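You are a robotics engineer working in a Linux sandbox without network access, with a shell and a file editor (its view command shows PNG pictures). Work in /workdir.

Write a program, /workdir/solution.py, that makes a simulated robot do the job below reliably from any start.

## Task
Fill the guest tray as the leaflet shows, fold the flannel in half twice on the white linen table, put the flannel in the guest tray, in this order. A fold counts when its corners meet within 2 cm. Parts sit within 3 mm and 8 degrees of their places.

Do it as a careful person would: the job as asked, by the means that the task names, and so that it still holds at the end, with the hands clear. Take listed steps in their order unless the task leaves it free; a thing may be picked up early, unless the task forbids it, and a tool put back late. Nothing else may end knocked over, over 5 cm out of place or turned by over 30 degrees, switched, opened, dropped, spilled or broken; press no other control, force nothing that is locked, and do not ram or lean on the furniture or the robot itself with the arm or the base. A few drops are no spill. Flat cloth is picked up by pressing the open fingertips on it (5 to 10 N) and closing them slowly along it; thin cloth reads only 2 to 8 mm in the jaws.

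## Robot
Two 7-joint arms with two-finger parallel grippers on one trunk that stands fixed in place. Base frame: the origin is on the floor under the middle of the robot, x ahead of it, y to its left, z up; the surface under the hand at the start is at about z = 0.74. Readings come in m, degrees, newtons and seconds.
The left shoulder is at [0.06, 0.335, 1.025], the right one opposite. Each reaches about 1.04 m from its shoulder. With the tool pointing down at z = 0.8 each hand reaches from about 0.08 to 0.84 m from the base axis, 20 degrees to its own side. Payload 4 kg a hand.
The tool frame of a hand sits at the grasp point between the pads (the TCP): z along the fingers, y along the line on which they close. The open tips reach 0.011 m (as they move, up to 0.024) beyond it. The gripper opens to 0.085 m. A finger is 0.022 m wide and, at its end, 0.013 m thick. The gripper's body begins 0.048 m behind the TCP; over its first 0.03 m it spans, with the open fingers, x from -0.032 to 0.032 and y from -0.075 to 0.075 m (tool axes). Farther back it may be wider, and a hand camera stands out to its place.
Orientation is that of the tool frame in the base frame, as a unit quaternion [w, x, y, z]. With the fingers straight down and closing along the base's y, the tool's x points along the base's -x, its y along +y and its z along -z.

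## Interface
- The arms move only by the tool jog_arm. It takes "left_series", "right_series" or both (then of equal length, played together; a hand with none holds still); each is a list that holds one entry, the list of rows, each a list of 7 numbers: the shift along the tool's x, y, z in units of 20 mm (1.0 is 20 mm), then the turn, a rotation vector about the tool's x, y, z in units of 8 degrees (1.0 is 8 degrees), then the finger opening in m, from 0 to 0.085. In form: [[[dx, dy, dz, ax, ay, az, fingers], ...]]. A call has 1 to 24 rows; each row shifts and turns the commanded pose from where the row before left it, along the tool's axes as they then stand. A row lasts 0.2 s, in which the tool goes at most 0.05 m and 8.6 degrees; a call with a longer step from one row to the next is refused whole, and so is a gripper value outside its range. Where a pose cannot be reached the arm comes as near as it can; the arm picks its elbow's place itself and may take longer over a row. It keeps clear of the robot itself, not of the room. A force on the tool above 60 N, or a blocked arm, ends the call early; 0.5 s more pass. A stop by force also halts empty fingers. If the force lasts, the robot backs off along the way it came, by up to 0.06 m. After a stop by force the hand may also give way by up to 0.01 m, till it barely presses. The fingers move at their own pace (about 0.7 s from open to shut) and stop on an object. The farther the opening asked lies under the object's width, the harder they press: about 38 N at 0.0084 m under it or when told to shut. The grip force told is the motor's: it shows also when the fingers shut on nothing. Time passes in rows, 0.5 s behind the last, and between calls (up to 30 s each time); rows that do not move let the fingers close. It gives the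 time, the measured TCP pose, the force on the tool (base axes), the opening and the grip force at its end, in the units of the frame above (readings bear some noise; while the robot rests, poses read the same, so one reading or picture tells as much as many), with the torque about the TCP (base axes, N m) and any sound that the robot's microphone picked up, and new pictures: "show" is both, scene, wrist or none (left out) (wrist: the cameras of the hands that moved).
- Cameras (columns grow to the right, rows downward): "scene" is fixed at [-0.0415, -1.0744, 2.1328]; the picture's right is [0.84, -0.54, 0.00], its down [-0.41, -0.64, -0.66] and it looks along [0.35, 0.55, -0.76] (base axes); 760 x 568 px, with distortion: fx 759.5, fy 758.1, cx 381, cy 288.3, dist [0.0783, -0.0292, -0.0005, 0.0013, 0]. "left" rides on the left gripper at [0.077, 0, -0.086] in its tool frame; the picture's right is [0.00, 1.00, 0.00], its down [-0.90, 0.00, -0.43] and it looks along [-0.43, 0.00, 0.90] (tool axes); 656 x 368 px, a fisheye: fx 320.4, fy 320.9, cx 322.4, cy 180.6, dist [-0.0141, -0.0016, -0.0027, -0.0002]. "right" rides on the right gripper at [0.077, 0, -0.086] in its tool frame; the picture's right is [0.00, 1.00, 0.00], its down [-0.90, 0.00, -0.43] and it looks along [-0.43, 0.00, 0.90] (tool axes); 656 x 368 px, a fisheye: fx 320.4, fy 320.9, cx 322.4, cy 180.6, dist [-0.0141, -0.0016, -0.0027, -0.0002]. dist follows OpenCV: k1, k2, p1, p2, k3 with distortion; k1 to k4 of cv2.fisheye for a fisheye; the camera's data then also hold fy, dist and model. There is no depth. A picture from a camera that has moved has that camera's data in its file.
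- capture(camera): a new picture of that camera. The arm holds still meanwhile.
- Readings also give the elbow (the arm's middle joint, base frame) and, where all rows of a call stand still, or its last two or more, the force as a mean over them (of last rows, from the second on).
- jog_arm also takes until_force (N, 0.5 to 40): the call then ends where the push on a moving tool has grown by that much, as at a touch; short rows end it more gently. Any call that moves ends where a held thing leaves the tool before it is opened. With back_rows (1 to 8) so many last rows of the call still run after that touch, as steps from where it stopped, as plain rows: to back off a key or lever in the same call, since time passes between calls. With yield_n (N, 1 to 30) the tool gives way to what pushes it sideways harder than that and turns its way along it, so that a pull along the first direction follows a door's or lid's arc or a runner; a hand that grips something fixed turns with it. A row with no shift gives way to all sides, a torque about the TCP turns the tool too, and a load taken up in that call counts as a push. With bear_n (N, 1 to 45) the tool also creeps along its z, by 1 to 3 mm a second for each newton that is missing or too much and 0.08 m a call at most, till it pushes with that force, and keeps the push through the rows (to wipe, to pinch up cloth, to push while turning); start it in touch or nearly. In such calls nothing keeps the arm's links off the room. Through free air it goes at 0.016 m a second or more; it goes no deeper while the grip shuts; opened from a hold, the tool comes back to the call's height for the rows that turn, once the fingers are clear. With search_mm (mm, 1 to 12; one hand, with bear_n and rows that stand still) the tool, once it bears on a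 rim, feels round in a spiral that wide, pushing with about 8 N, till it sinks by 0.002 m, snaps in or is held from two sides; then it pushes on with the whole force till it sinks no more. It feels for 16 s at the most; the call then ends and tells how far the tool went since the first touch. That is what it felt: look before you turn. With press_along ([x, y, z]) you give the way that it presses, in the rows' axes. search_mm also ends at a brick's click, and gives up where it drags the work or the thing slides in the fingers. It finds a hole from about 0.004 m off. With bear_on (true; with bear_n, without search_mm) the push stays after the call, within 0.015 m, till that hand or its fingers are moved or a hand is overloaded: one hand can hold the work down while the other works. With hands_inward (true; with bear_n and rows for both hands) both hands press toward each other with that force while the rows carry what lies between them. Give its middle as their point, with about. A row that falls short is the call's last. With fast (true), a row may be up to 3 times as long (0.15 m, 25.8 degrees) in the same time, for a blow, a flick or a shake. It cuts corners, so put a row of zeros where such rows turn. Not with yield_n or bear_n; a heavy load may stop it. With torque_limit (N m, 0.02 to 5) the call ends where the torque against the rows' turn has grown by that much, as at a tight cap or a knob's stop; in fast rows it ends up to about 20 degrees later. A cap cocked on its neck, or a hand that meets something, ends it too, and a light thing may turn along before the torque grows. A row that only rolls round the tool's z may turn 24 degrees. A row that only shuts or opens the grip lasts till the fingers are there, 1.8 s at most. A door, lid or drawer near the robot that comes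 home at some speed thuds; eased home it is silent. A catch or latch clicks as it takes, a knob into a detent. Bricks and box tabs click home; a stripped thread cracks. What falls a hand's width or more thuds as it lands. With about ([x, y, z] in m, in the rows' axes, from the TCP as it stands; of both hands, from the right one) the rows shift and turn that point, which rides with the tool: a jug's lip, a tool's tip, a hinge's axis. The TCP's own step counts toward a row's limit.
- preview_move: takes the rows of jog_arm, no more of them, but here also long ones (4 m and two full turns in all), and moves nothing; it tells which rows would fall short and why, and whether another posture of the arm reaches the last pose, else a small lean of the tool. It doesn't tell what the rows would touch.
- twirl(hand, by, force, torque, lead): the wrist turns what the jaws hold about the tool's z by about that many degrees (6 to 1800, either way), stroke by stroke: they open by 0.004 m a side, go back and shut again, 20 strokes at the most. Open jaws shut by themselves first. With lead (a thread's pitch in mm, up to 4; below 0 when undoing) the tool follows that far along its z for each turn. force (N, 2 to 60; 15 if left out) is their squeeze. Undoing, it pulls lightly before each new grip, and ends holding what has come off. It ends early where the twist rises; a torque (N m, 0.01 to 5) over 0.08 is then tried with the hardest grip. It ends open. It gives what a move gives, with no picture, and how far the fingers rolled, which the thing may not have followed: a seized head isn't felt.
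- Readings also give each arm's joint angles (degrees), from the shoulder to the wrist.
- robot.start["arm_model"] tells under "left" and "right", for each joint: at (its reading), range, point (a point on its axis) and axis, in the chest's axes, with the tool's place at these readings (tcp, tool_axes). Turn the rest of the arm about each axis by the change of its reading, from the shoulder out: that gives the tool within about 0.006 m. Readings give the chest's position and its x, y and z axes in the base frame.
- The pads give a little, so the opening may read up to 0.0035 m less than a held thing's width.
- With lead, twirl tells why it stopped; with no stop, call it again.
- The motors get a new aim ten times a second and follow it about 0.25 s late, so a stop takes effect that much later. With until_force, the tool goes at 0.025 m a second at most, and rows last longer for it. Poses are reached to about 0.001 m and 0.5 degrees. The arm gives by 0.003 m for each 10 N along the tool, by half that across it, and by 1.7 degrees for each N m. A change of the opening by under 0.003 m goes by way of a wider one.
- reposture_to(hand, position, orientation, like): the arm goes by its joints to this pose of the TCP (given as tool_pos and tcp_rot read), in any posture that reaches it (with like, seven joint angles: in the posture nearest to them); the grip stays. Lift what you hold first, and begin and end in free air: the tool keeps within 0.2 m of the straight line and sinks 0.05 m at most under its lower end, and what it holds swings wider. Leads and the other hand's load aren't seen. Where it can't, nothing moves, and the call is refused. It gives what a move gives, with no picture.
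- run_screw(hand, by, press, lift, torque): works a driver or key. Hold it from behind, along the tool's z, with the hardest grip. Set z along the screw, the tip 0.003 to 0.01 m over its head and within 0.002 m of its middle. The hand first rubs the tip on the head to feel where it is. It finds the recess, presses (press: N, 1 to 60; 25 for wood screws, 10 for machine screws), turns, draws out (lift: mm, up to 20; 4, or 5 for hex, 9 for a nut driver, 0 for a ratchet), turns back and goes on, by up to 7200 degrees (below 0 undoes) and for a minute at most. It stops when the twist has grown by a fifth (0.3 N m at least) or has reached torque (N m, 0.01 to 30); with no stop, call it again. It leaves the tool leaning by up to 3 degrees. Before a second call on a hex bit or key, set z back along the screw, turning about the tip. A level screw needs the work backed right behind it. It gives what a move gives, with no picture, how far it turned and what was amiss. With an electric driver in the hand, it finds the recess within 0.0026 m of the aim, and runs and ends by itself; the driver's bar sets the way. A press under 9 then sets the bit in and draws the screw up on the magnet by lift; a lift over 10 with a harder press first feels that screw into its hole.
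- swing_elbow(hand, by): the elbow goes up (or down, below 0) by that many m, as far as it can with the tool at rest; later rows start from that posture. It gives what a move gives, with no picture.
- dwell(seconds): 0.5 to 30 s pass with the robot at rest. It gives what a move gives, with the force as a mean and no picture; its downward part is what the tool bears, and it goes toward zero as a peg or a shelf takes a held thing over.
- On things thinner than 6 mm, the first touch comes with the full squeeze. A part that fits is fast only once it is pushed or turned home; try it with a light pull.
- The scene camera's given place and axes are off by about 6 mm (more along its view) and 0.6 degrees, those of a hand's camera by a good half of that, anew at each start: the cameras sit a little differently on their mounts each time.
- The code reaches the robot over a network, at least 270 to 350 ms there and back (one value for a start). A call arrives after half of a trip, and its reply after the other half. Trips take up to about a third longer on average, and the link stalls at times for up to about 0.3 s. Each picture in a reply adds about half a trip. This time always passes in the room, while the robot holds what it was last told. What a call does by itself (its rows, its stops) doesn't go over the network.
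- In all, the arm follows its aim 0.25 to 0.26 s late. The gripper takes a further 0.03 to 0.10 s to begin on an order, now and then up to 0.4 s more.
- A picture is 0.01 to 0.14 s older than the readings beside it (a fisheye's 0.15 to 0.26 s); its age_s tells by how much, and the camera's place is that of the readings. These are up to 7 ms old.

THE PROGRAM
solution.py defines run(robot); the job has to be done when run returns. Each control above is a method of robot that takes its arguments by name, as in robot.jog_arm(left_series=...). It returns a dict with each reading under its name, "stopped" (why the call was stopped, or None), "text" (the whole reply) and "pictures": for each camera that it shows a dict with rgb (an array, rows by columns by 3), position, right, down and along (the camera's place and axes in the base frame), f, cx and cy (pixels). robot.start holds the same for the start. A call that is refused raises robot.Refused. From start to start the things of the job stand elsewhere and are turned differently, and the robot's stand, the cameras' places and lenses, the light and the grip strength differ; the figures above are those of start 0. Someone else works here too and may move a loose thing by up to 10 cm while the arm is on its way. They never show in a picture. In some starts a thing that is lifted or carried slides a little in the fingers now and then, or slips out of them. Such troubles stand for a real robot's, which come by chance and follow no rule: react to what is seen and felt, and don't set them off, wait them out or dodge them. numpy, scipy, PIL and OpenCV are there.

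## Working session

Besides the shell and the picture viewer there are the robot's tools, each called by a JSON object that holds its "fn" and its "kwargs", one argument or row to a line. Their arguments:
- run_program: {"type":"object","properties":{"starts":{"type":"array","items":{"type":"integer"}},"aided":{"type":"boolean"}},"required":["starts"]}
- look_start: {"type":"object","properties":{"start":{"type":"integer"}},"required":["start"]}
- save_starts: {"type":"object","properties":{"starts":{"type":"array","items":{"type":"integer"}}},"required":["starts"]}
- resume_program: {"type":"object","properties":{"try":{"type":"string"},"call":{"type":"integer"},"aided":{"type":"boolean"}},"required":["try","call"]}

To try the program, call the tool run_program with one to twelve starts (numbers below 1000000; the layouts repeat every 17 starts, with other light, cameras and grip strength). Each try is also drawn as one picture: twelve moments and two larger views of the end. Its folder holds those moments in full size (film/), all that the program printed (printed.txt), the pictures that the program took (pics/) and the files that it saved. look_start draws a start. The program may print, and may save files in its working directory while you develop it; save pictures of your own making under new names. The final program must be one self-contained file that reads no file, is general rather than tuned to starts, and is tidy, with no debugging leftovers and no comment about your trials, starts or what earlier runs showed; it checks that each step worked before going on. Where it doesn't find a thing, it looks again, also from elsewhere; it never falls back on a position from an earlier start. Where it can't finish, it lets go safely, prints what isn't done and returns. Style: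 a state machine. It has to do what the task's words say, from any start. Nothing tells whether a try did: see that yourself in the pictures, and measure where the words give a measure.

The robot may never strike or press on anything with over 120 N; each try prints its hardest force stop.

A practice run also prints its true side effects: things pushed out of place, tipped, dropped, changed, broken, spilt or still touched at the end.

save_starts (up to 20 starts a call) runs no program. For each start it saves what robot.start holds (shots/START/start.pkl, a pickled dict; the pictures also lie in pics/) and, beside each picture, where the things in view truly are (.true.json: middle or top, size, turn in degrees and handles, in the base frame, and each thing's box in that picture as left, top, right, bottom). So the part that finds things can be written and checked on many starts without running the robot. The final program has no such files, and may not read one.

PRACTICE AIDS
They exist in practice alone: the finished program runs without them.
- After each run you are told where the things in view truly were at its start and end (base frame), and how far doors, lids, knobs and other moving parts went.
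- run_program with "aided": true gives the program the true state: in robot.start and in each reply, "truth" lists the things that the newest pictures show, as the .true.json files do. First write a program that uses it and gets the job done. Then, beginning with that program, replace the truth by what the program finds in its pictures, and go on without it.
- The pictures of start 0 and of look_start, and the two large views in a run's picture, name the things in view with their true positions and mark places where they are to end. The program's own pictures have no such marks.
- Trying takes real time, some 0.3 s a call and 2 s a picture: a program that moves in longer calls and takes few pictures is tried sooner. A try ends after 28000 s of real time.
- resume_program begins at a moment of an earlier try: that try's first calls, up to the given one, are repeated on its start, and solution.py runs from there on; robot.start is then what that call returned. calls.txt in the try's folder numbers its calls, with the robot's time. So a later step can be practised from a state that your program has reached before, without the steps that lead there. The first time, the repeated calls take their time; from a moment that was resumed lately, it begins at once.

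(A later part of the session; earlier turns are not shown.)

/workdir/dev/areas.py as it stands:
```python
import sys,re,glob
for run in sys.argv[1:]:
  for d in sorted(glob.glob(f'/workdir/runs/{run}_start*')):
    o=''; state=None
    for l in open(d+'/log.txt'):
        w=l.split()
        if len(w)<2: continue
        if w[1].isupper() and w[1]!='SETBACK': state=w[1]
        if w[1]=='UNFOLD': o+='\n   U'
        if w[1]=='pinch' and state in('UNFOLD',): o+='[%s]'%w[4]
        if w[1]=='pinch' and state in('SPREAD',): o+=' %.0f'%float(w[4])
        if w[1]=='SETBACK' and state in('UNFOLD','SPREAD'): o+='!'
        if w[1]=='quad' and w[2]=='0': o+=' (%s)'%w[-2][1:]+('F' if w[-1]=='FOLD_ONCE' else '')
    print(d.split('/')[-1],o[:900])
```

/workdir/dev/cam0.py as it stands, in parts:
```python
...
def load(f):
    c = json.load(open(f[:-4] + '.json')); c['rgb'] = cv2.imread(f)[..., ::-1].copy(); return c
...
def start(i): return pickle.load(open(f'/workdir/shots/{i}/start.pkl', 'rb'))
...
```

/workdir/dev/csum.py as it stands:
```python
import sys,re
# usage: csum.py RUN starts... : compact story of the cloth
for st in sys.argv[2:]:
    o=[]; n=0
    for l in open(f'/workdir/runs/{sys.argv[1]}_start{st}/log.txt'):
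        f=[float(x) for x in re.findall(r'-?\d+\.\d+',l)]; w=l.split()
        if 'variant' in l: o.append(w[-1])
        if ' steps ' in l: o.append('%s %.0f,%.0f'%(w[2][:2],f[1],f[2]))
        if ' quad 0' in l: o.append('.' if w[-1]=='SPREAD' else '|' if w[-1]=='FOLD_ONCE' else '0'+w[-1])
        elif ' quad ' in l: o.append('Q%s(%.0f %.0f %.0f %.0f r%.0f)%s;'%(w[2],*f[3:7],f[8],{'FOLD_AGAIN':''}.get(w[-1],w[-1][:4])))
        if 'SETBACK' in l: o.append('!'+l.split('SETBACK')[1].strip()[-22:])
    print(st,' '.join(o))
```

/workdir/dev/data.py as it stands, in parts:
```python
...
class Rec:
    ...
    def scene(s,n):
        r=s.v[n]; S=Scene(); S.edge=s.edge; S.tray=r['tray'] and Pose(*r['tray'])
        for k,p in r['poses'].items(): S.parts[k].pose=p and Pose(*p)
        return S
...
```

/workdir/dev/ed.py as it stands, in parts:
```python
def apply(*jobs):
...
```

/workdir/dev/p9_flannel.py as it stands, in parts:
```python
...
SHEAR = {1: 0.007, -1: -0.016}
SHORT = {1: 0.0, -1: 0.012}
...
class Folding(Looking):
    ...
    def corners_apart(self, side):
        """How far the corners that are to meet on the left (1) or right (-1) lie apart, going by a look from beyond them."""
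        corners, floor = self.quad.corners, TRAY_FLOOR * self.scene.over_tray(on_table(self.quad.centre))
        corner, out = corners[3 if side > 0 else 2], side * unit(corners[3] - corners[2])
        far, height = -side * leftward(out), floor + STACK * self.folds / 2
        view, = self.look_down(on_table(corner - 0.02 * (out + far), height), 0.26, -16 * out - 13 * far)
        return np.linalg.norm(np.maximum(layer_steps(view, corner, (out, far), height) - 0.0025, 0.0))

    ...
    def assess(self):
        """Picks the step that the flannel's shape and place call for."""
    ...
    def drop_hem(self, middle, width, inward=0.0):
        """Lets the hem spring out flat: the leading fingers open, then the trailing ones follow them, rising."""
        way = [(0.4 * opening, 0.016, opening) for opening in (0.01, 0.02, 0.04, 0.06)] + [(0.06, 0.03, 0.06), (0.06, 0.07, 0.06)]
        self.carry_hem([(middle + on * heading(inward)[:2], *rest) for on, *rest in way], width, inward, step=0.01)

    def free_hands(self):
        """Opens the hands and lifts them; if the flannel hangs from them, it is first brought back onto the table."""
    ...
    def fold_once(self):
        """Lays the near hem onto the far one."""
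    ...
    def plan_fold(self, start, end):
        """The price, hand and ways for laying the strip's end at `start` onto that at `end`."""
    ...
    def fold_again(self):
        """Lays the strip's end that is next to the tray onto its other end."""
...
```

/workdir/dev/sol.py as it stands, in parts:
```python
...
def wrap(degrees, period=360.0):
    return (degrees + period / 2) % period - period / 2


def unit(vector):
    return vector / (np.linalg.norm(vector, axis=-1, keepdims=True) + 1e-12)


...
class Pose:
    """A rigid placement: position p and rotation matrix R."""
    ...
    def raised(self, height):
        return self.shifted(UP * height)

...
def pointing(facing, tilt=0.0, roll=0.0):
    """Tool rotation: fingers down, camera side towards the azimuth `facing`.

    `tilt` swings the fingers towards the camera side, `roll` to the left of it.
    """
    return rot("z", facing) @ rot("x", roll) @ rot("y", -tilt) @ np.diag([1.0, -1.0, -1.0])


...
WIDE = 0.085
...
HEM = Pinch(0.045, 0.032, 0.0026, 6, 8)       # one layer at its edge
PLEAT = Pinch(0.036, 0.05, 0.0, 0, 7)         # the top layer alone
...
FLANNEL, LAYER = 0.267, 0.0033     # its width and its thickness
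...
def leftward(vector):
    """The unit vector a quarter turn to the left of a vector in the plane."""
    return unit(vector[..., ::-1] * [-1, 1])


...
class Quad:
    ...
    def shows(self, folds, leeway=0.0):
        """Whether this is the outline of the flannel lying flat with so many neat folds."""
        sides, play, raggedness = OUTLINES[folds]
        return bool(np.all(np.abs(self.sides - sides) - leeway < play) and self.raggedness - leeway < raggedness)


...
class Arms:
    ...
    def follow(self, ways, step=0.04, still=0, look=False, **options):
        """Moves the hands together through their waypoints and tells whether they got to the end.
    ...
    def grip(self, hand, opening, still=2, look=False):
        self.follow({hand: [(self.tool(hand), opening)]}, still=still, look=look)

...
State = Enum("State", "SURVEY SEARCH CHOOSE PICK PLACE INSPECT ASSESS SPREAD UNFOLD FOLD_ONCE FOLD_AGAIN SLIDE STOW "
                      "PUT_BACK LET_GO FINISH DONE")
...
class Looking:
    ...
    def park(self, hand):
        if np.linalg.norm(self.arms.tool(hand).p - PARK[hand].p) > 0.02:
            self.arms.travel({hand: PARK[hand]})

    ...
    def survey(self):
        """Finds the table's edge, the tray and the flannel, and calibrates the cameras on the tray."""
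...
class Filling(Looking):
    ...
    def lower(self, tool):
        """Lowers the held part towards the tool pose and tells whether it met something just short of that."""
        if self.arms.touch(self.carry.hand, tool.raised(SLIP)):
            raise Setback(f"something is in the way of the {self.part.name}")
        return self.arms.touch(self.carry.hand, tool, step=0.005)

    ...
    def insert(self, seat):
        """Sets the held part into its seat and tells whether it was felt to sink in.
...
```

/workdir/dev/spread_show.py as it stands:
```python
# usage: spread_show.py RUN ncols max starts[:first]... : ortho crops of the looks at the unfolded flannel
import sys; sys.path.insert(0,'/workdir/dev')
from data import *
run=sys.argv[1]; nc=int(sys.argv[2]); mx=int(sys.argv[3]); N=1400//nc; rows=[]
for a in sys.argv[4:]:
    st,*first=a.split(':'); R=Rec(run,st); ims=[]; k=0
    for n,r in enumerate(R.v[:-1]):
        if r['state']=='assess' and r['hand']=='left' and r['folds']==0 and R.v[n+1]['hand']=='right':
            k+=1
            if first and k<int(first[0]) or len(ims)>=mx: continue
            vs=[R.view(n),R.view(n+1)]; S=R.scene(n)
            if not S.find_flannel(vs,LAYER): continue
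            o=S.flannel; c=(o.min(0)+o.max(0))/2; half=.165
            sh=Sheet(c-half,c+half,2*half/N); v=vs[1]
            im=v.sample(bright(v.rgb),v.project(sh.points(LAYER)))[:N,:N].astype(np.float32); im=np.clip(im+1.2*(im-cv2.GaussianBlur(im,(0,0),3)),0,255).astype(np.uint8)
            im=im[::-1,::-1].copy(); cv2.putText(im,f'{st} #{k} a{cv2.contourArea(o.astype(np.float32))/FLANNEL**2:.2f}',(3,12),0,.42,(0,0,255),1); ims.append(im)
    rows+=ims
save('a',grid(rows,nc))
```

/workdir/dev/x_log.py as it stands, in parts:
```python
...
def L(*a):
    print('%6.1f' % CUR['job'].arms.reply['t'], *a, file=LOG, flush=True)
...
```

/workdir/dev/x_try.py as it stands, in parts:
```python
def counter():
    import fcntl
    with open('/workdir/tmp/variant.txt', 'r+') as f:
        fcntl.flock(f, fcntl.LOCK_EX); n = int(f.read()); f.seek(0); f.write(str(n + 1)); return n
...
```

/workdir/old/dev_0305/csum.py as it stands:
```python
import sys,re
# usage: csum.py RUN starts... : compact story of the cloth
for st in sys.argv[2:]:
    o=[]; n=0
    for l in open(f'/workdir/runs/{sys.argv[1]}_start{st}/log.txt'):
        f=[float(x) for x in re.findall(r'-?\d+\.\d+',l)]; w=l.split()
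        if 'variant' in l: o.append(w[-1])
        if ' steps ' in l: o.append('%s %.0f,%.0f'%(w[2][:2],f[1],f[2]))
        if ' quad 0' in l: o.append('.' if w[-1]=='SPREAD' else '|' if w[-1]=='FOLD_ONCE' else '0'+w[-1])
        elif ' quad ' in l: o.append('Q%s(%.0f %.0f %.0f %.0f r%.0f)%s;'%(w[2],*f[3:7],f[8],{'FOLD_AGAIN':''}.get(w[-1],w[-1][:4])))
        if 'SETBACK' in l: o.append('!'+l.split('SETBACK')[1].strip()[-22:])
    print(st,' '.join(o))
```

```bash
cd /workdir; python3 - <<'EOF'
import sys; sys.path.insert(0,'dev')
from ed import *
apply(('p9_flannel.py', [
("""    quad, folds, spreads, refolds, holders, hanging, stowed = None, 0, 0, 0, (), False, False
""", """    quad, folds, refolds, holders = None, 0, 0, ()
    hanging = drawn = stowed = False
    areas = ()                # the shares of its full size that the flannel had before the last spreads
"""),
("""        self.hanging = False
        self.drop_hem(end, width)
""", """        self.hanging, self.drawn = False, True
        self.drop_hem(end, width)
"""),
("""        \"\"\"Lays the flannel out flat, by the side that looks most like a hem.\"\"\"
        doubled = self.spreads and cv2.contourArea(self.scene.flannel.astype(np.float32)) < 0.75 * FLANNEL ** 2
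        pinch = PLEAT if doubled else HEM
""", """        \"\"\"Lays the flannel out flat by the side that looks most like a hem, unless that has stopped helping.\"\"\"
        area = cv2.contourArea(self.scene.flannel.astype(np.float32)) / FLANNEL ** 2
        stuck = len(self.areas) > 1 and abs(area - self.areas[-2]) < 0.025 and area < 0.92
        self.areas += (area,)
        pinch = PLEAT if self.drawn and area < 0.75 else HEM
"""),
("""        if not np.isfinite(price):
            return State.UNFOLD
""", """        if stuck or not np.isfinite(price):
            return State.UNFOLD
"""),
("""        self.spreads += 1
""", ""),
("""        self.spreads = 1
""", """        self.areas = ()
"""),
("""        _, hand, (pinch, over, off) = self.plan_fold(start, end + SHORT[self.side] * unit(start - end))
""", """        back = unit(start - end)
        _, hand, (pinch, over, off) = self.plan_fold(start, end + SHORT[self.side] * back + ASIDE[self.side] * leftward(back))
"""),
("SHORT = {1: 0.0, -1: 0.012}\n", "SHORT = {1: 0.0, -1: 0.01}\nASIDE = {1: 0.0, -1: -0.004}\n"),
]))
EOF
cat > tmp/exp.py <<'EOF'
def clear_parts(job, truth):
    arms, edge = job.arms, job.scene.edge
    job.park('left')
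    things = [t for t in truth if t['name'] not in ('flannel', 'guest tray', 'white linen table', 'guest tray leaflet') and 'centre' in t]
    for t in sorted(things, key=lambda t: -t['centre'][2]):
        c = np.array(t['centre'])
        if c[0] > edge + .47 or c[1] < -.53: continue
        yaw = wrap(t['yaw'] + (0 if t['size'][0] >= t['size'][1] else 90), 180) if 'soap' in t['name'] else 0
        tool = Pose((c[0], c[1], max(.765, c[2])), pointing(yaw))
        try:
            arms.follow({'right': [(Pose((c[0], c[1], .89), tool.R), WIDE)]}, step=.048)
            arms.follow({'right': [tool]}, step=.04); arms.grip('right', 0.0, still=1)
            arms.follow({'right': [tool.raised(.12), Pose((.36, -.78, .89), tool.R)]}, step=.048); arms.grip('right', WIDE, still=1)
        except Setback as e: L('clear', e)
VARIANTS = [('a', -.012), ('b', -.008), ('c', -.004)]
def dev_run(job):
    truth = job.arms.robot.start['truth']
    job.survey(); clear_parts(job, truth); n = counter(); state = State.ASSESS
    while job.arms.reply['t'] < 520:
        name, SHEAR[-1] = VARIANTS[n % len(VARIANTS)]; n += 1; L('variant', name)
        while state is not State.FOLD_ONCE and job.arms.reply['t'] < 560:
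            try: state = getattr(job, state.name.lower())()
            except Setback as e: job.free_hands(); state = State.ASSESS
        if state is not State.FOLD_ONCE: return
        try:
            state = job.fold_once()
            if state is State.ASSESS: state = job.assess()
            if state is State.FOLD_AGAIN:
                job.fold_again(); job.assess()
                if not job.quad.shows(2, .0008 * job.refolds): job.corners_apart(job.side)
                state = State.UNFOLD
        except Setback as e: job.free_hands(); state = State.ASSESS
EOF
python3 - <<'EOF'
import pickle
s=pickle.load(open('/workdir/shots/1/start.pkl','rb'))
import json
for t in json.load(open('/workdir/shots/1/pics/000_scene.true.json'))[:12] if True else []: print(t)
EOF
ls shots/1 shots/1/pics; sh dev/build.sh "dev/x_log.py dev/x_try.py tmp/exp.py"; grep -n "spreads" dev/p*.py
```

```text
shots/1:
pics
start.pkl

shots/1/pics:
000_left.json
000_left.png
000_left.true.json
000_right.json
000_right.png
000_right.true.json
000_scene.json
000_scene.png
000_scene.true.json
dev/p9_flannel.py:31:    areas = ()                # the shares of its full size that the flannel had before the last spreadsTraceback (most recent call last):
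  File "<stdin>", line 4, in <module>
KeyError: slice(None, 12, None)
```

```bash
cd /workdir && python3 - <<'EOF'
import pickle
R=pickle.load(open('/workdir/runs/064_start290/rec.pkl','rb'))
for t in R['views'][0]['truth']: print({k:v for k,v in t.items() if k not in('box','boxes')})
import json
j=json.load(open('/workdir/shots/1/pics/000_scene.true.json')); print(j.keys())
for k,v in j.items():
    if isinstance(v,list): print([t['name'] for t in v])
EOF
```

```text
{'name': 'guest tray', 'centre': [0.607, 0.129, 0.754], 'size': [0.2, 0.36, 0.028], 'yaw': -81.0, 'tilt': 0, 'foot_top_z': [0.74, 0.768]}
{'name': 'guest soap dish', 'centre': [0.517, -0.07, 0.753], 'size': [0.086, 0.056, 0.026], 'yaw': 154.0, 'tilt': 0, 'foot_top_z': [0.74, 0.766]}
{'name': 'guest soap', 'centre': [0.52, -0.331, 0.751], 'size': [0.056, 0.036, 0.022], 'yaw': -117.0, 'tilt': 0, 'foot_top_z': [0.74, 0.762]}
{'name': 'rinsing tumbler', 'centre': [0.66, -0.31, 0.783], 'size': [0.057, 0.056, 0.085], 'yaw': 76.0, 'tilt': 0, 'foot_top_z': [0.74, 0.825]}
{'name': 'cotton pad jar', 'centre': [0.528, -0.198, 0.763], 'size': [0.048, 0.048, 0.046], 'yaw': 12.0, 'tilt': 0, 'foot_top_z': [0.74, 0.786]}
{'name': 'jar lid', 'centre': [0.648, -0.223, 0.755], 'size': [0.05, 0.05, 0.03], 'yaw': 53.0, 'tilt': 0, 'foot_top_z': [0.74, 0.77]}
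{'name': 'small shampoo bottle', 'centre': [0.419, -0.179, 0.78], 'size': [0.028, 0.028, 0.08], 'yaw': -32.0, 'tilt': 0, 'foot_top_z': [0.74, 0.82]}
{'name': 'small conditioner bottle', 'centre': [0.707, -0.044, 0.78], 'size': [0.028, 0.028, 0.08], 'yaw': 101.0, 'tilt': 0, 'foot_top_z': [0.74, 0.82]}
{'name': 'small lotion bottle', 'centre': [0.422, -0.106, 0.78], 'size': [0.028, 0.028, 0.08], 'yaw': -143.0, 'tilt': 0, 'foot_top_z': [0.74, 0.82]}
{'name': 'flannel', 'centre': [0.642, 0.398, 0.756], 'corners': [[0.524, 0.313, 0.743], [0.735, 0.301, 0.746], [0.654, 0.488, 0.754], [0.588, 0.529, 0.768]], 'top_z': 0.792}
{'name': 'white linen table', 'top': [0.735, 0.15, 0.74], 'size': [1.38, 0.7], 'yaw': 90.0}
{'name': 'guest tray', 'top': [0.527, 0.116, 0.746], 'size': [0.188, 0.186], 'yaw': -81.0}
dict_keys(['time_s', 'things'])
['guest tray', 'guest soap dish', 'guest soap', 'rinsing tumbler', 'cotton pad jar', 'jar lid', 'small shampoo bottle', 'small conditioner bottle', 'small lotion bottle', 'flannel', 'white linen table', 'guest tray']
```

{"fn": "run_program", "kwargs": {
  "starts": [307,308,309,312,313,315,319,321,322,324,326,330],
  "aided": true
}}

```text
start 307: the program ran to its end; ended at 566 s after 185 calls; force stops 0; side effects: guest dish on the floor; guest soap on the floor; guest jar on the floor; guest lid on the floor; guest shampoo on the floor; guest lotion on the floor; picture: runs/065_start307/film.png
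truly, at the start (base frame, m): guest tray middle [0.607, 0.129, 0.754], turned -81.0 degrees; guest soap dish middle [0.517, -0.07, 0.753], turned 154.0 degrees; guest soap middle [0.52, -0.331, 0.751], turned -117.0 degrees; rinsing tumbler middle [0.66, -0.31, 0.783], turned 76.0 degrees; cotton pad jar middle [0.528, -0.198, 0.763], turned 12.0 degrees; jar lid middle [0.648, -0.223, 0.755], turned 53.0 degrees; small shampoo bottle middle [0.419, -0.179, 0.78], turned -32.0 degrees; small conditioner bottle middle [0.707, -0.044, 0.78], turned 101.0 degrees; small lotion bottle middle [0.422, -0.106, 0.78], turned -143.0 degrees; flannel middle [0.642, 0.398, 0.756]; white linen table top [0.735, 0.15, 0.74], turned 90.0 degrees; guest tray top [0.527, 0.116, 0.746], turned -81.0 degrees
truly, at the end (base frame, m): guest tray middle [0.607, 0.129, 0.754], turned -81.0 degrees; guest soap dish middle [0.39, -0.936, 0.013], turned 128.0 degrees; rinsing tumbler middle [0.349, -0.735, 0.043], turned 116.0 degrees; cotton pad jar middle [0.423, -0.848, 0.023], turned 31.0 degrees; small shampoo bottle middle [0.229, 0.197, 0.014], turned -30.0 degrees; small lotion bottle middle [0.198, -0.168, 0.014], turned -50.0 degrees; flannel middle [0.629, -0.138, 0.752]; white linen table top [0.735, 0.15, 0.74], turned 90.0 degrees; guest tray top [0.527, 0.116, 0.746], turned -81.0 degrees; guest tray leaflet middle [0.922, 0.047, 0.873], turned -89.0 degrees

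start 308: the program ran to its end; ended at 584 s after 184 calls; force stops 0; side effects: guest dish on the floor; guest soap on the floor; guest lid on the floor; guest shampoo on the floor; guest conditioner on the floor; guest lotion on the floor; picture: runs/065_start308/film.png
truly, at the start (base frame, m): guest tray middle [0.564, -0.002, 0.754], turned 85.0 degrees; guest soap dish middle [0.614, -0.218, 0.753], turned 42.0 degrees; guest soap middle [0.561, -0.343, 0.751], turned 40.0 degrees; rinsing tumbler middle [0.478, -0.193, 0.783], turned -141.0 degrees; cotton pad jar middle [0.439, -0.388, 0.763], turned -78.0 degrees; jar lid middle [0.643, -0.324, 0.755], turned -17.0 degrees; small shampoo bottle middle [0.715, -0.203, 0.78], turned -87.0 degrees; small conditioner bottle middle [0.463, -0.317, 0.78], turned -45.0 degrees; small lotion bottle middle [0.772, -0.249, 0.78], turned -142.0 degrees; flannel middle [0.557, 0.397, 0.754]; white linen table top [0.685, 0.15, 0.74], turned 90.0 degrees; guest tray top [0.645, -0.008, 0.746], turned 85.0 degrees; guest tray leaflet middle [0.892, 0.073, 0.873], turned -90.0 degrees
truly, at the end (base frame, m): guest tray middle [0.564, -0.002, 0.754], turned 85.0 degrees; guest soap middle [0.339, -0.664, 0.024], turned -38.0 degrees; rinsing tumbler middle [0.525, -0.141, 0.767], turned 101.0 degrees; cotton pad jar middle [-8.953, 7.147, -59.977], turned -84.0 degrees; small conditioner bottle middle [0.515, -0.556, 0.014], turned -35.0 degrees; flannel middle [0.572, 0.269, 0.745]; white linen table top [0.685, 0.15, 0.74], turned 90.0 degrees; guest tray top [0.645, -0.008, 0.746], turned 85.0 degrees; guest tray leaflet middle [0.892, 0.073, 0.873], turned -90.0 degrees

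start 309: the program ran to its end; ended at 584 s after 189 calls; force stops 0; side effects: guest dish on the floor; guest soap on the floor; guest jar on the floor; guest lid on the floor; guest conditioner on the floor; guest lotion on the floor; picture: runs/065_start309/film.png
truly, at the start (base frame, m): guest tray middle [0.59, 0.012, 0.754], turned -111.0 degrees; guest soap dish middle [0.478, -0.322, 0.753], turned -70.0 degrees; guest soap middle [0.437, -0.191, 0.751], turned 3.0 degrees; rinsing tumbler middle [0.612, -0.239, 0.783], turned 103.0 degrees; cotton pad jar middle [0.374, -0.264, 0.763], turned -107.0 degrees; jar lid middle [0.667, -0.336, 0.755], turned 117.0 degrees; small shampoo bottle middle [0.59, -0.321, 0.78], turned -176.0 degrees; small conditioner bottle middle [0.685, -0.255, 0.78], turned 40.0 degrees; small lotion bottle middle [0.731, -0.402, 0.78], turned -11.0 degrees; flannel middle [0.492, 0.261, 0.759]; white linen table top [0.685, 0.1, 0.74], turned 90.0 degrees; guest tray top [0.515, 0.042, 0.746], turned -111.0 degrees; guest tray leaflet middle [0.918, 0.04, 0.873], turned -93.0 degrees
truly, at the end (base frame, m): guest tray middle [0.59, 0.012, 0.754], turned -111.0 degrees; rinsing tumbler middle [0.367, -0.788, 0.043], turned 114.0 degrees; small shampoo bottle middle [0.364, -0.781, 0.045], turned -154.0 degrees; small lotion bottle middle [0.444, -0.915, 0.04], turned 92.0 degrees; flannel middle [0.56, -0.315, 0.746]; white linen table top [0.685, 0.1, 0.74], turned 90.0 degrees; guest tray top [0.515, 0.042, 0.746], turned -111.0 degrees; guest tray leaflet middle [0.918, 0.04, 0.873], turned -93.0 degrees

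start 312: the program ran to its end; ended at 586 s after 182 calls; force stops 0; side effects: guest soap on the floor; guest lid on the floor; guest shampoo on the floor; guest lotion on the floor; guest dish broken; guest jar broken; picture: runs/065_start312/film.png
truly, at the start (base frame, m): guest tray middle [0.642, 0.013, 0.754], turned 64.0 degrees; guest soap dish middle [0.459, -0.218, 0.753], turned -20.0 degrees; guest soap middle [0.437, -0.306, 0.751], turned -32.0 degrees; rinsing tumbler middle [0.636, -0.408, 0.783], turned -144.0 degrees; cotton pad jar middle [0.551, -0.476, 0.763], turned 169.0 degrees; jar lid middle [0.734, -0.233, 0.755], turned 88.0 degrees; small shampoo bottle middle [0.51, -0.402, 0.78], turned 161.0 degrees; small conditioner bottle middle [0.801, -0.392, 0.78], turned 117.0 degrees; small lotion bottle middle [0.569, -0.191, 0.78], turned 113.0 degrees; flannel middle [0.611, 0.334, 0.755]; white linen table top [0.735, 0.1, 0.74], turned 90.0 degrees; guest tray top [0.715, -0.022, 0.746], turned 64.0 degrees
truly, at the end (base frame, m): guest tray middle [0.642, 0.013, 0.754], turned 64.0 degrees; guest soap dish middle [-8.902, 6.097, -59.987], turned -25.0 degrees; cotton pad jar middle [-8.903, 7.097, -59.977], turned 169.0 degrees; jar lid middle [0.388, -0.617, 0.015], turned -94.0 degrees; small conditioner bottle middle [0.811, -0.403, 0.78], turned 122.0 degrees; flannel middle [0.608, -0.324, 0.749]; white linen table top [0.735, 0.1, 0.74], turned 90.0 degrees; guest tray top [0.715, -0.022, 0.746], turned 64.0 degrees

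start 313: the program ran to its end; ended at 598 s after 183 calls; force stops 0; side effects: guest dish on the floor; guest soap on the floor; guest jar on the floor; guest lid on the floor; guest shampoo on the floor; guest lotion on the floor; picture: runs/065_start313/film.png
truly, at the start (base frame, m): guest tray middle [0.564, 0.099, 0.754], turned -89.0 degrees; guest soap dish middle [0.556, -0.196, 0.753], turned -100.0 degrees; guest soap middle [0.447, -0.233, 0.751], turned 111.0 degrees; rinsing tumbler middle [0.531, -0.379, 0.783], turned -83.0 degrees; cotton pad jar middle [0.439, -0.337, 0.763], turned 152.0 degrees; jar lid middle [0.642, -0.127, 0.755], turned 137.0 degrees; small shampoo bottle middle [0.443, -0.427, 0.78], turned -172.0 degrees; small conditioner bottle middle [0.857, -0.301, 0.78], turned 162.0 degrees; small lotion bottle middle [0.415, -0.108, 0.78], turned -39.0 degrees; flannel middle [0.541, 0.394, 0.757]; white linen table top [0.685, 0.15, 0.74], turned 90.0 degrees; guest tray top [0.483, 0.098, 0.746], turned -89.0 degrees; guest tray leaflet middle [0.885, 0.154, 0.873], turned -86.0 degrees
truly, at the end (base frame, m): guest tray middle [0.564, 0.099, 0.754], turned -89.0 degrees; guest soap dish middle [0.346, -0.942, 0.013], turned -66.0 degrees; jar lid middle [0.361, -0.762, 0.015], turned 143.0 degrees; small shampoo bottle middle [0.287, -0.684, 0.014], turned -140.0 degrees; small conditioner bottle middle [0.857, -0.301, 0.78], turned 162.0 degrees; flannel middle [0.607, -0.204, 0.746]; guest tray top [0.483, 0.098, 0.746], turned -89.0 degrees; guest tray leaflet middle [0.885, 0.154, 0.873], turned -86.0 degrees

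start 315: the program ran to its end; ended at 588 s after 185 calls; force stops 0; side effects: guest dish on the floor; guest soap on the floor; guest lid on the floor; guest shampoo on the floor; guest conditioner on the floor; guest lotion on the floor; picture: runs/065_start315/film.png
truly, at the start (base frame, m): guest tray middle [0.563, 0.08, 0.754], turned -109.0 degrees; guest soap dish middle [0.417, -0.155, 0.753], turned -29.0 degrees; guest soap middle [0.649, -0.34, 0.751], turned 111.0 degrees; rinsing tumbler middle [0.567, -0.173, 0.783], turned -116.0 degrees; cotton pad jar middle [0.816, -0.243, 0.763], turned 41.0 degrees; jar lid middle [0.696, -0.204, 0.755], turned 172.0 degrees; small shampoo bottle middle [0.588, -0.357, 0.78], turned 9.0 degrees; small conditioner bottle middle [0.506, -0.325, 0.78], turned 112.0 degrees; small lotion bottle middle [0.412, -0.25, 0.78], turned 104.0 degrees; flannel middle [0.612, 0.394, 0.756]; white linen table top [0.685, 0.15, 0.74], turned 90.0 degrees; guest tray top [0.486, 0.107, 0.746], turned -109.0 degrees
truly, at the end (base frame, m): guest tray middle [0.563, 0.08, 0.754], turned -109.0 degrees; cotton pad jar middle [0.816, -0.243, 0.763], turned 41.0 degrees; small shampoo bottle middle [0.127, -0.839, 0.014], turned -177.0 degrees; flannel middle [0.606, -0.324, 0.752]; white linen table top [0.685, 0.15, 0.74], turned 90.0 degrees; guest tray top [0.486, 0.107, 0.746], turned -109.0 degrees

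start 319: the program ran to its end; ended at 582 s after 182 calls; force stops 0; side effects: guest soap on the floor; guest lid on the floor; guest shampoo on the floor; guest conditioner on the floor; guest lotion on the floor; guest dish broken; picture: runs/065_start319/film.png
truly, at the start (base frame, m): guest tray middle [0.595, 0.039, 0.754], turned -84.0 degrees; guest soap dish middle [0.552, -0.154, 0.753], turned 25.0 degrees; guest soap middle [0.481, -0.246, 0.751], turned 5.0 degrees; rinsing tumbler middle [0.667, -0.292, 0.783], turned 176.0 degrees; cotton pad jar middle [0.803, -0.337, 0.763], turned 59.0 degrees; jar lid middle [0.664, -0.151, 0.755], turned 85.0 degrees; small shampoo bottle middle [0.439, -0.484, 0.78], turned 57.0 degrees; small conditioner bottle middle [0.606, -0.287, 0.78], turned 85.0 degrees; small lotion bottle middle [0.549, -0.437, 0.78], turned 151.0 degrees; flannel middle [0.57, 0.368, 0.759]; white linen table top [0.685, 0.1, 0.74], turned 90.0 degrees; guest tray top [0.514, 0.03, 0.746], turned -84.0 degrees; guest tray leaflet middle [0.919, 0.167, 0.873], turned -91.0 degrees
truly, at the end (base frame, m): guest tray middle [0.595, 0.039, 0.754], turned -84.0 degrees; guest soap dish middle [-8.953, 6.102, -59.988], turned 26.0 degrees; cotton pad jar middle [0.803, -0.337, 0.763], turned 59.0 degrees; small conditioner bottle middle [0.372, -1.151, 0.014], turned -91.0 degrees; flannel middle [0.546, -0.265, 0.745]; white linen table top [0.685, 0.1, 0.74], turned 90.0 degrees; guest tray top [0.514, 0.03, 0.746], turned -84.0 degrees; guest tray leaflet middle [0.919, 0.167, 0.873], turned -91.0 degrees

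start 321: the program ran to its end; ended at 562 s after 170 calls; force stops 0; side effects: guest soap on the floor; guest shampoo on the floor; guest conditioner on the floor; guest lotion on the floor; guest dish broken; picture: runs/065_start321/film.png
truly, at the start (base frame, m): guest tray middle [0.699, 0.113, 0.754], turned -93.0 degrees; guest soap dish middle [0.516, -0.235, 0.753], turned 79.0 degrees; guest soap middle [0.505, -0.367, 0.751], turned -49.0 degrees; rinsing tumbler middle [0.843, -0.156, 0.783], turned 173.0 degrees; cotton pad jar middle [0.93, -0.332, 0.763], turned 160.0 degrees; jar lid middle [0.754, -0.075, 0.755], turned 40.0 degrees; small shampoo bottle middle [0.444, -0.261, 0.78], turned -151.0 degrees; small conditioner bottle middle [0.555, -0.13, 0.78], turned 72.0 degrees; small lotion bottle middle [0.74, -0.235, 0.78], turned 146.0 degrees; flannel middle [0.628, 0.363, 0.757]; white linen table top [0.785, 0.15, 0.74], turned 90.0 degrees; guest tray top [0.618, 0.117, 0.746], turned -93.0 degrees
truly, at the end (base frame, m): guest tray middle [0.699, 0.113, 0.754], turned -93.0 degrees; rinsing tumbler middle [0.871, -0.14, 0.783], turned -161.0 degrees; cotton pad jar middle [0.93, -0.332, 0.763], turned 160.0 degrees; jar lid middle [0.804, -0.087, 0.755], turned 29.0 degrees; flannel middle [0.673, -0.136, 0.747]; white linen table top [0.785, 0.15, 0.74], turned 90.0 degrees; guest tray top [0.618, 0.117, 0.746], turned -93.0 degrees; guest tray leaflet middle [1.011, 0.175, 0.873], turned -86.0 degrees

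start 322: the program ran to its end; ended at 563 s after 176 calls; force stops 0; side effects: guest dish on the floor; guest soap on the floor; guest lid on the floor; guest shampoo on the floor; guest lotion on the floor; guest jar broken; picture: runs/065_start322/film.png
truly, at the start (base frame, m): guest tray middle [0.535, 0.115, 0.754], turned -100.0 degrees; guest soap dish middle [0.459, -0.232, 0.753], turned -102.0 degrees; guest soap middle [0.698, -0.357, 0.751], turned 136.0 degrees; rinsing tumbler middle [0.502, -0.332, 0.783], turned -87.0 degrees; cotton pad jar middle [0.776, -0.276, 0.763], turned 18.0 degrees; jar lid middle [0.41, -0.4, 0.755], turned 75.0 degrees; small shampoo bottle middle [0.479, -0.427, 0.78], turned -137.0 degrees; small conditioner bottle middle [0.674, -0.202, 0.78], turned 141.0 degrees; small lotion bottle middle [0.527, -0.133, 0.78], turned 55.0 degrees; flannel middle [0.526, 0.382, 0.755]; white linen table top [0.685, 0.15, 0.74], turned 90.0 degrees; guest tray top [0.455, 0.129, 0.746], turned -100.0 degrees
truly, at the end (base frame, m): guest tray middle [0.535, 0.115, 0.754], turned -100.0 degrees; guest soap middle [0.36, -0.776, 0.013], turned 138.0 degrees; rinsing tumbler middle [-0.09, -0.891, 0.027], turned -76.0 degrees; cotton pad jar middle [-8.956, 7.124, -60.0], turned -9.0 degrees; jar lid middle [0.241, -0.527, 0.015], turned 176.0 degrees; small conditioner bottle middle [-0.032, -0.85, 0.014], turned 159.0 degrees; small lotion bottle middle [0.115, -0.974, 0.014], turned 111.0 degrees; flannel middle [0.532, -0.165, 0.746]; white linen table top [0.685, 0.15, 0.74], turned 90.0 degrees; guest tray top [0.455, 0.129, 0.746], turned -100.0 degrees

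start 324: the program ran to its end; ended at 573 s after 184 calls; force stops 0; side effects: guest dish on the floor; guest soap on the floor; guest lid on the floor; guest lotion on the floor; guest dish was dropped, not set down; guest jar was dropped, not set down; picture: runs/065_start324/film.png
truly, at the start (base frame, m): guest tray middle [0.607, 0.129, 0.754], turned -81.0 degrees; guest soap dish middle [0.517, -0.07, 0.753], turned 154.0 degrees; guest soap middle [0.52, -0.331, 0.751], turned -117.0 degrees; rinsing tumbler middle [0.66, -0.31, 0.783], turned 76.0 degrees; cotton pad jar middle [0.528, -0.198, 0.763], turned 12.0 degrees; jar lid middle [0.648, -0.223, 0.755], turned 53.0 degrees; small shampoo bottle middle [0.419, -0.179, 0.78], turned -32.0 degrees; small conditioner bottle middle [0.707, -0.044, 0.78], turned 101.0 degrees; small lotion bottle middle [0.422, -0.106, 0.78], turned -143.0 degrees; flannel middle [0.642, 0.398, 0.756]; white linen table top [0.735, 0.15, 0.74], turned 90.0 degrees; guest tray top [0.527, 0.116, 0.746], turned -81.0 degrees
truly, at the end (base frame, m): guest tray middle [0.607, 0.129, 0.754], turned -81.0 degrees; small shampoo bottle middle [0.693, -0.188, 0.78], turned -51.0 degrees; flannel middle [0.579, -0.182, 0.745]; white linen table top [0.735, 0.15, 0.74], turned 90.0 degrees; guest tray leaflet middle [0.922, 0.047, 0.873], turned -89.0 degrees

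start 326: the program ran to its end; ended at 560 s after 176 calls; force stops 0; side effects: guest dish on the floor; guest soap on the floor; guest jar on the floor; guest lid on the floor; guest conditioner on the floor; guest lotion on the floor; picture: runs/065_start326/film.png
truly, at the start (base frame, m): guest tray middle [0.59, 0.012, 0.754], turned -111.0 degrees; guest soap dish middle [0.478, -0.322, 0.753], turned -70.0 degrees; guest soap middle [0.437, -0.191, 0.751], turned 3.0 degrees; rinsing tumbler middle [0.612, -0.239, 0.783], turned 103.0 degrees; cotton pad jar middle [0.374, -0.264, 0.763], turned -107.0 degrees; jar lid middle [0.667, -0.336, 0.755], turned 117.0 degrees; small shampoo bottle middle [0.59, -0.321, 0.78], turned -176.0 degrees; small conditioner bottle middle [0.685, -0.255, 0.78], turned 40.0 degrees; small lotion bottle middle [0.731, -0.402, 0.78], turned -11.0 degrees; flannel middle [0.492, 0.261, 0.759]; white linen table top [0.685, 0.1, 0.74], turned 90.0 degrees; guest tray top [0.515, 0.042, 0.746], turned -111.0 degrees
truly, at the end (base frame, m): guest tray middle [0.59, 0.012, 0.754], turned -111.0 degrees; flannel middle [0.588, -0.289, 0.751]; white linen table top [0.685, 0.1, 0.74], turned 90.0 degrees; guest tray top [0.515, 0.042, 0.746], turned -111.0 degrees

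start 330: the program ran to its end; ended at 594 s after 184 calls; force stops 0; side effects: guest soap on the floor; guest lid on the floor; guest shampoo on the floor; guest lotion on the floor; guest dish broken; guest jar broken; picture: runs/065_start330/film.png
truly, at the start (base frame, m): guest tray middle [0.564, 0.099, 0.754], turned -89.0 degrees; guest soap dish middle [0.556, -0.196, 0.753], turned -100.0 degrees; guest soap middle [0.447, -0.233, 0.751], turned 111.0 degrees; rinsing tumbler middle [0.531, -0.379, 0.783], turned -83.0 degrees; cotton pad jar middle [0.439, -0.337, 0.763], turned 152.0 degrees; jar lid middle [0.642, -0.127, 0.755], turned 137.0 degrees; small shampoo bottle middle [0.443, -0.427, 0.78], turned -172.0 degrees; small conditioner bottle middle [0.857, -0.301, 0.78], turned 162.0 degrees; small lotion bottle middle [0.415, -0.108, 0.78], turned -39.0 degrees; flannel middle [0.541, 0.394, 0.757]; white linen table top [0.685, 0.15, 0.74], turned 90.0 degrees; guest tray top [0.483, 0.098, 0.746], turned -89.0 degrees; guest tray leaflet middle [0.885, 0.154, 0.873], turned -86.0 degrees
truly, at the end (base frame, m): guest tray middle [0.564, 0.099, 0.754], turned -89.0 degrees; rinsing tumbler middle [-0.278, -0.531, 0.043], turned -101.0 degrees; small shampoo bottle middle [-2.294, -1.011, 0.014], turned 178.0 degrees; small conditioner bottle middle [0.857, -0.301, 0.78], turned 162.0 degrees; flannel middle [0.548, -0.194, 0.746]; white linen table top [0.685, 0.15, 0.74], turned 90.0 degrees; guest tray top [0.483, 0.098, 0.746], turned -89.0 degrees; guest tray leaflet middle [0.885, 0.154, 0.873], turned -86.0 degrees
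```

```bash
cd /workdir; S="307 308 309 312 313 315 319 321 322 324 326 330"; python3 dev/csum.py 065 $S; python3 dev/f2tab.py 065 $S | sort -k2,2 -s; python3 dev/t_steps.py 065 7 table $S
```

```text
307 a . . | in 13,7 ou 2,3 Q1(267 130 265 130 r3); ta 22,2 Q2(133 138 148 135 r6)UNFO; b . | in 3,0 ou 2,6 Q1(268 129 256 134 r6); ta 26,6 Q2(134 135 149 134 r4)UNFO; c . ! not catch the flannel . .
308 a . | ou 42,25 Q1(269 130 256 126 r9)UNFO; b . . . . . . .
309 c . | in 2,1 ou 2,2 Q1(271 134 261 132 r3); Q2(138 141 152 137 r6)UNFO; ta 20,0 a . . . . ! not catch the flannel . !s now the measured one . .
312 c . | in 4,2 ou 2,2 Q1(271 132 264 134 r3); Q2(146 137 151 133 r6)UNFO; ta 20,0 a . | in 10,0 ou 4,2 Q1(270 132 268 133 r9); ta 16,19 Q2(134 139 140 139 r7)UNFO; b . . !m has left the fingers .
313 c . . | in 6,6 ou 2,6 Q1(270 131 264 132 r2); Q2(134 138 156 137 r10)UNFO; ta 22,0 a . . | in 13,1 ou 3,8 Q1(268 130 272 133 r5); ta 10,6 Q2(138 139 145 138 r4)SLID; b .
315 a . | in 8,0 ou 2,2 Q1(268 132 266 134 r4); ta 16,0 Q2(137 136 145 140 r4)SLID; b . . . . . | in 10,2 ou 2,3 Q1(268 132 264 132 r3); ta 19,0 Q2(136 138 146 134 r3)SLID;
319 b . | in 4,2 ou 2,1 Q1(270 133 260 133 r3); ta 24,0 Q2(136 139 146 134 r6)UNFO; c . . . | in 4,0 ou 6,4 Q1(268 134 265 134 r4); ta 16,6 Q2(135 135 145 137 r2)SLID; a .
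321 b . | in 6,0 ou 2,2 Q1(269 131 264 132 r3); ta 20,0 Q2(136 140 146 136 r5)SLID; c . | in 12,18 ou 5,2 Q1(267 129 263 135 r2); Q2(131 139 148 140 r12)UNFO; ta 17,2 a . . .
322 b . | in 8,2 ou 2,1 Q1(272 133 262 133 r3); ta 22,2 Q2(136 136 147 134 r4)UNFO; c . . . . . .
324 a . . . . . . . . . .
326 b . | in 9,2 ou 4,21 Q1(268 136 259 128 r5); ta 14,0 Q2(140 143 143 143 r7)SLID; c . | in 5,2 ou 4,2 Q1(267 129 263 133 r3); ta 16,3 Q2(136 136 146 135 r2)SLID; a . !s now the measured one . . !s now the measured one
330 c . | in 10,4 ou 1,2 Q1(266 133 264 129 r2); Q2(133 146 146 135 r9)UNFO; ta 23,1 a . . | in 17,4 ou 3,6 Q1(267 129 270 130 r5); ta 28,5 Q2(133 133 145 139 r3)UNFO; b . .
307 a q0 r 4.5 yaw -0.5 p1 [3.7, 3.9] in 13, 7 out  2, 3 Q1 267 130 265 130 r gap  8.3 z 3.7 | ta 22, 2 Q2 133 138 148 135 r6 d -1,-65
312 a q0 r 6.2 yaw -1.9 p1 [4.2, 3.2] in 10, 0 out  4, 2 Q1 270 132 268 133 r gap 10.4 z 5.3 | ta 16,19 Q2 134 139 140 139 r7 d -14,-61
313 a q0 r 7.9 yaw  0.0 p1 [4.1, 3.5] in 13, 1 out  3, 8 Q1 268 130 272 133 r gap  8.8 z 4.6 | ta 10, 6 Q2 138 139 145 138 r4 d 2,-60
315 a q0 r 4.5 yaw  0.6 p1 [4.6, 4.6] in  8, 0 out  2, 2 Q1 268 132 266 134 r gap  9.4 z 3.9 | ta 16, 0 Q2 137 136 145 140 r4 d 4,-67
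330 a q0 r10.1 yaw -1.2 p1 [4.6, 3.7] in 17, 4 out  3, 6 Q1 267 129 270 130 r gap  8.6 z 7.3 | ta 28, 5 Q2 133 133 145 139 r3 d 0,-60
307 b q0 r 9.8 yaw -9.9 p1 [4.5, 4.0] in  3, 0 out  2, 6 Q1 268 129 256 134 r gap  8.3 z 5.0 | ta 26, 6 Q2 134 135 149 134 r4 d -9,-57
315 b q0 r 4.7 yaw  0.5 p1 [4.8, 4.8] in 10, 2 out  2, 3 Q1 268 132 264 132 r gap  8.1 z 7.1 | ta 19, 0 Q2 136 138 146 134 r3 d 2,-61
319 b q0 r 7.7 yaw  0.4 p1 [4.0, 3.6] in  4, 2 out  2, 1 Q1 270 133 260 133 r gap  9.6 z 4.0 | ta 24, 0 Q2 136 139 146 134 r6 d 0,-62
321 b q0 r 7.6 yaw  4.7 p1 [4.8, 4.6] in  6, 0 out  2, 2 Q1 269 131 264 132 r gap 18.4 z 3.0 | ta 20, 0 Q2 136 140 146 136 r5 d 8,-73
322 b q0 r 8.0 yaw -2.6 p1 [3.6, 4.4] in  8, 2 out  2, 1 Q1 272 133 262 133 r gap  9.2 z 3.9 | ta 22, 2 Q2 136 136 147 134 r4 d -6,-64
326 b q0 r 3.8 yaw -3.3 p1 [4.3, 3.0] in  9, 2 out  4,21 Q1 268 136 259 128 r gap 11.9 z 4.1 | ta 14, 0 Q2 140 143 143 143 r7 d -11,-72
309 c q0 r 3.4 yaw -6.7 p1 [4.1, 3.6] in  2, 1 out  2, 2 Q1 271 134 261 132 r gap  7.9 z 4.1 | ta -1,-1 Q2 138 141 152 137 r6 d -15,-70
312 c q0 r 7.7 yaw  1.2 p1 [4.5, 4.5] in  4, 2 out  2, 2 Q1 271 132 264 134 r gap 13.3 z 4.3 | ta -1,-1 Q2 146 137 151 133 r6 d -8,-78
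313 c q0 r 3.8 yaw  0.0 p1 [4.1, 3.9] in  6, 6 out  2, 6 Q1 270 131 264 132 r gap 16.1 z 3.5 | ta -1,-1 Q2 134 138 156 137 r10 d -1,-74
319 c q0 r 7.7 yaw  0.0 p1 [4.2, 4.0] in  4, 0 out  6, 4 Q1 268 134 265 134 r gap  7.9 z 6.6 | ta 16, 6 Q2 135 135 145 137 r2 d -0,-58
321 c q0 r 4.5 yaw -0.7 p1 [2.9, 4.4] in 12,18 out  5, 2 Q1 267 129 263 135 r gap 12.7 z 4.6 | ta -1,-1 Q2 131 139 148 140 r12 d -5,-63
326 c q0 r 5.3 yaw  0.8 p1 [4.2, 4.0] in  5, 2 out  4, 2 Q1 267 129 263 133 r gap 16.5 z 3.3 | ta 16, 3 Q2 136 136 146 135 r2 d 4,-58
330 c q0 r 7.1 yaw -4.5 p1 [3.3, 3.8] in 10, 4 out  1, 2 Q1 266 133 264 129 r gap  8.2 z 4.9 | ta -1,-1 Q2 133 146 146 135 r9 d -2,-64
```

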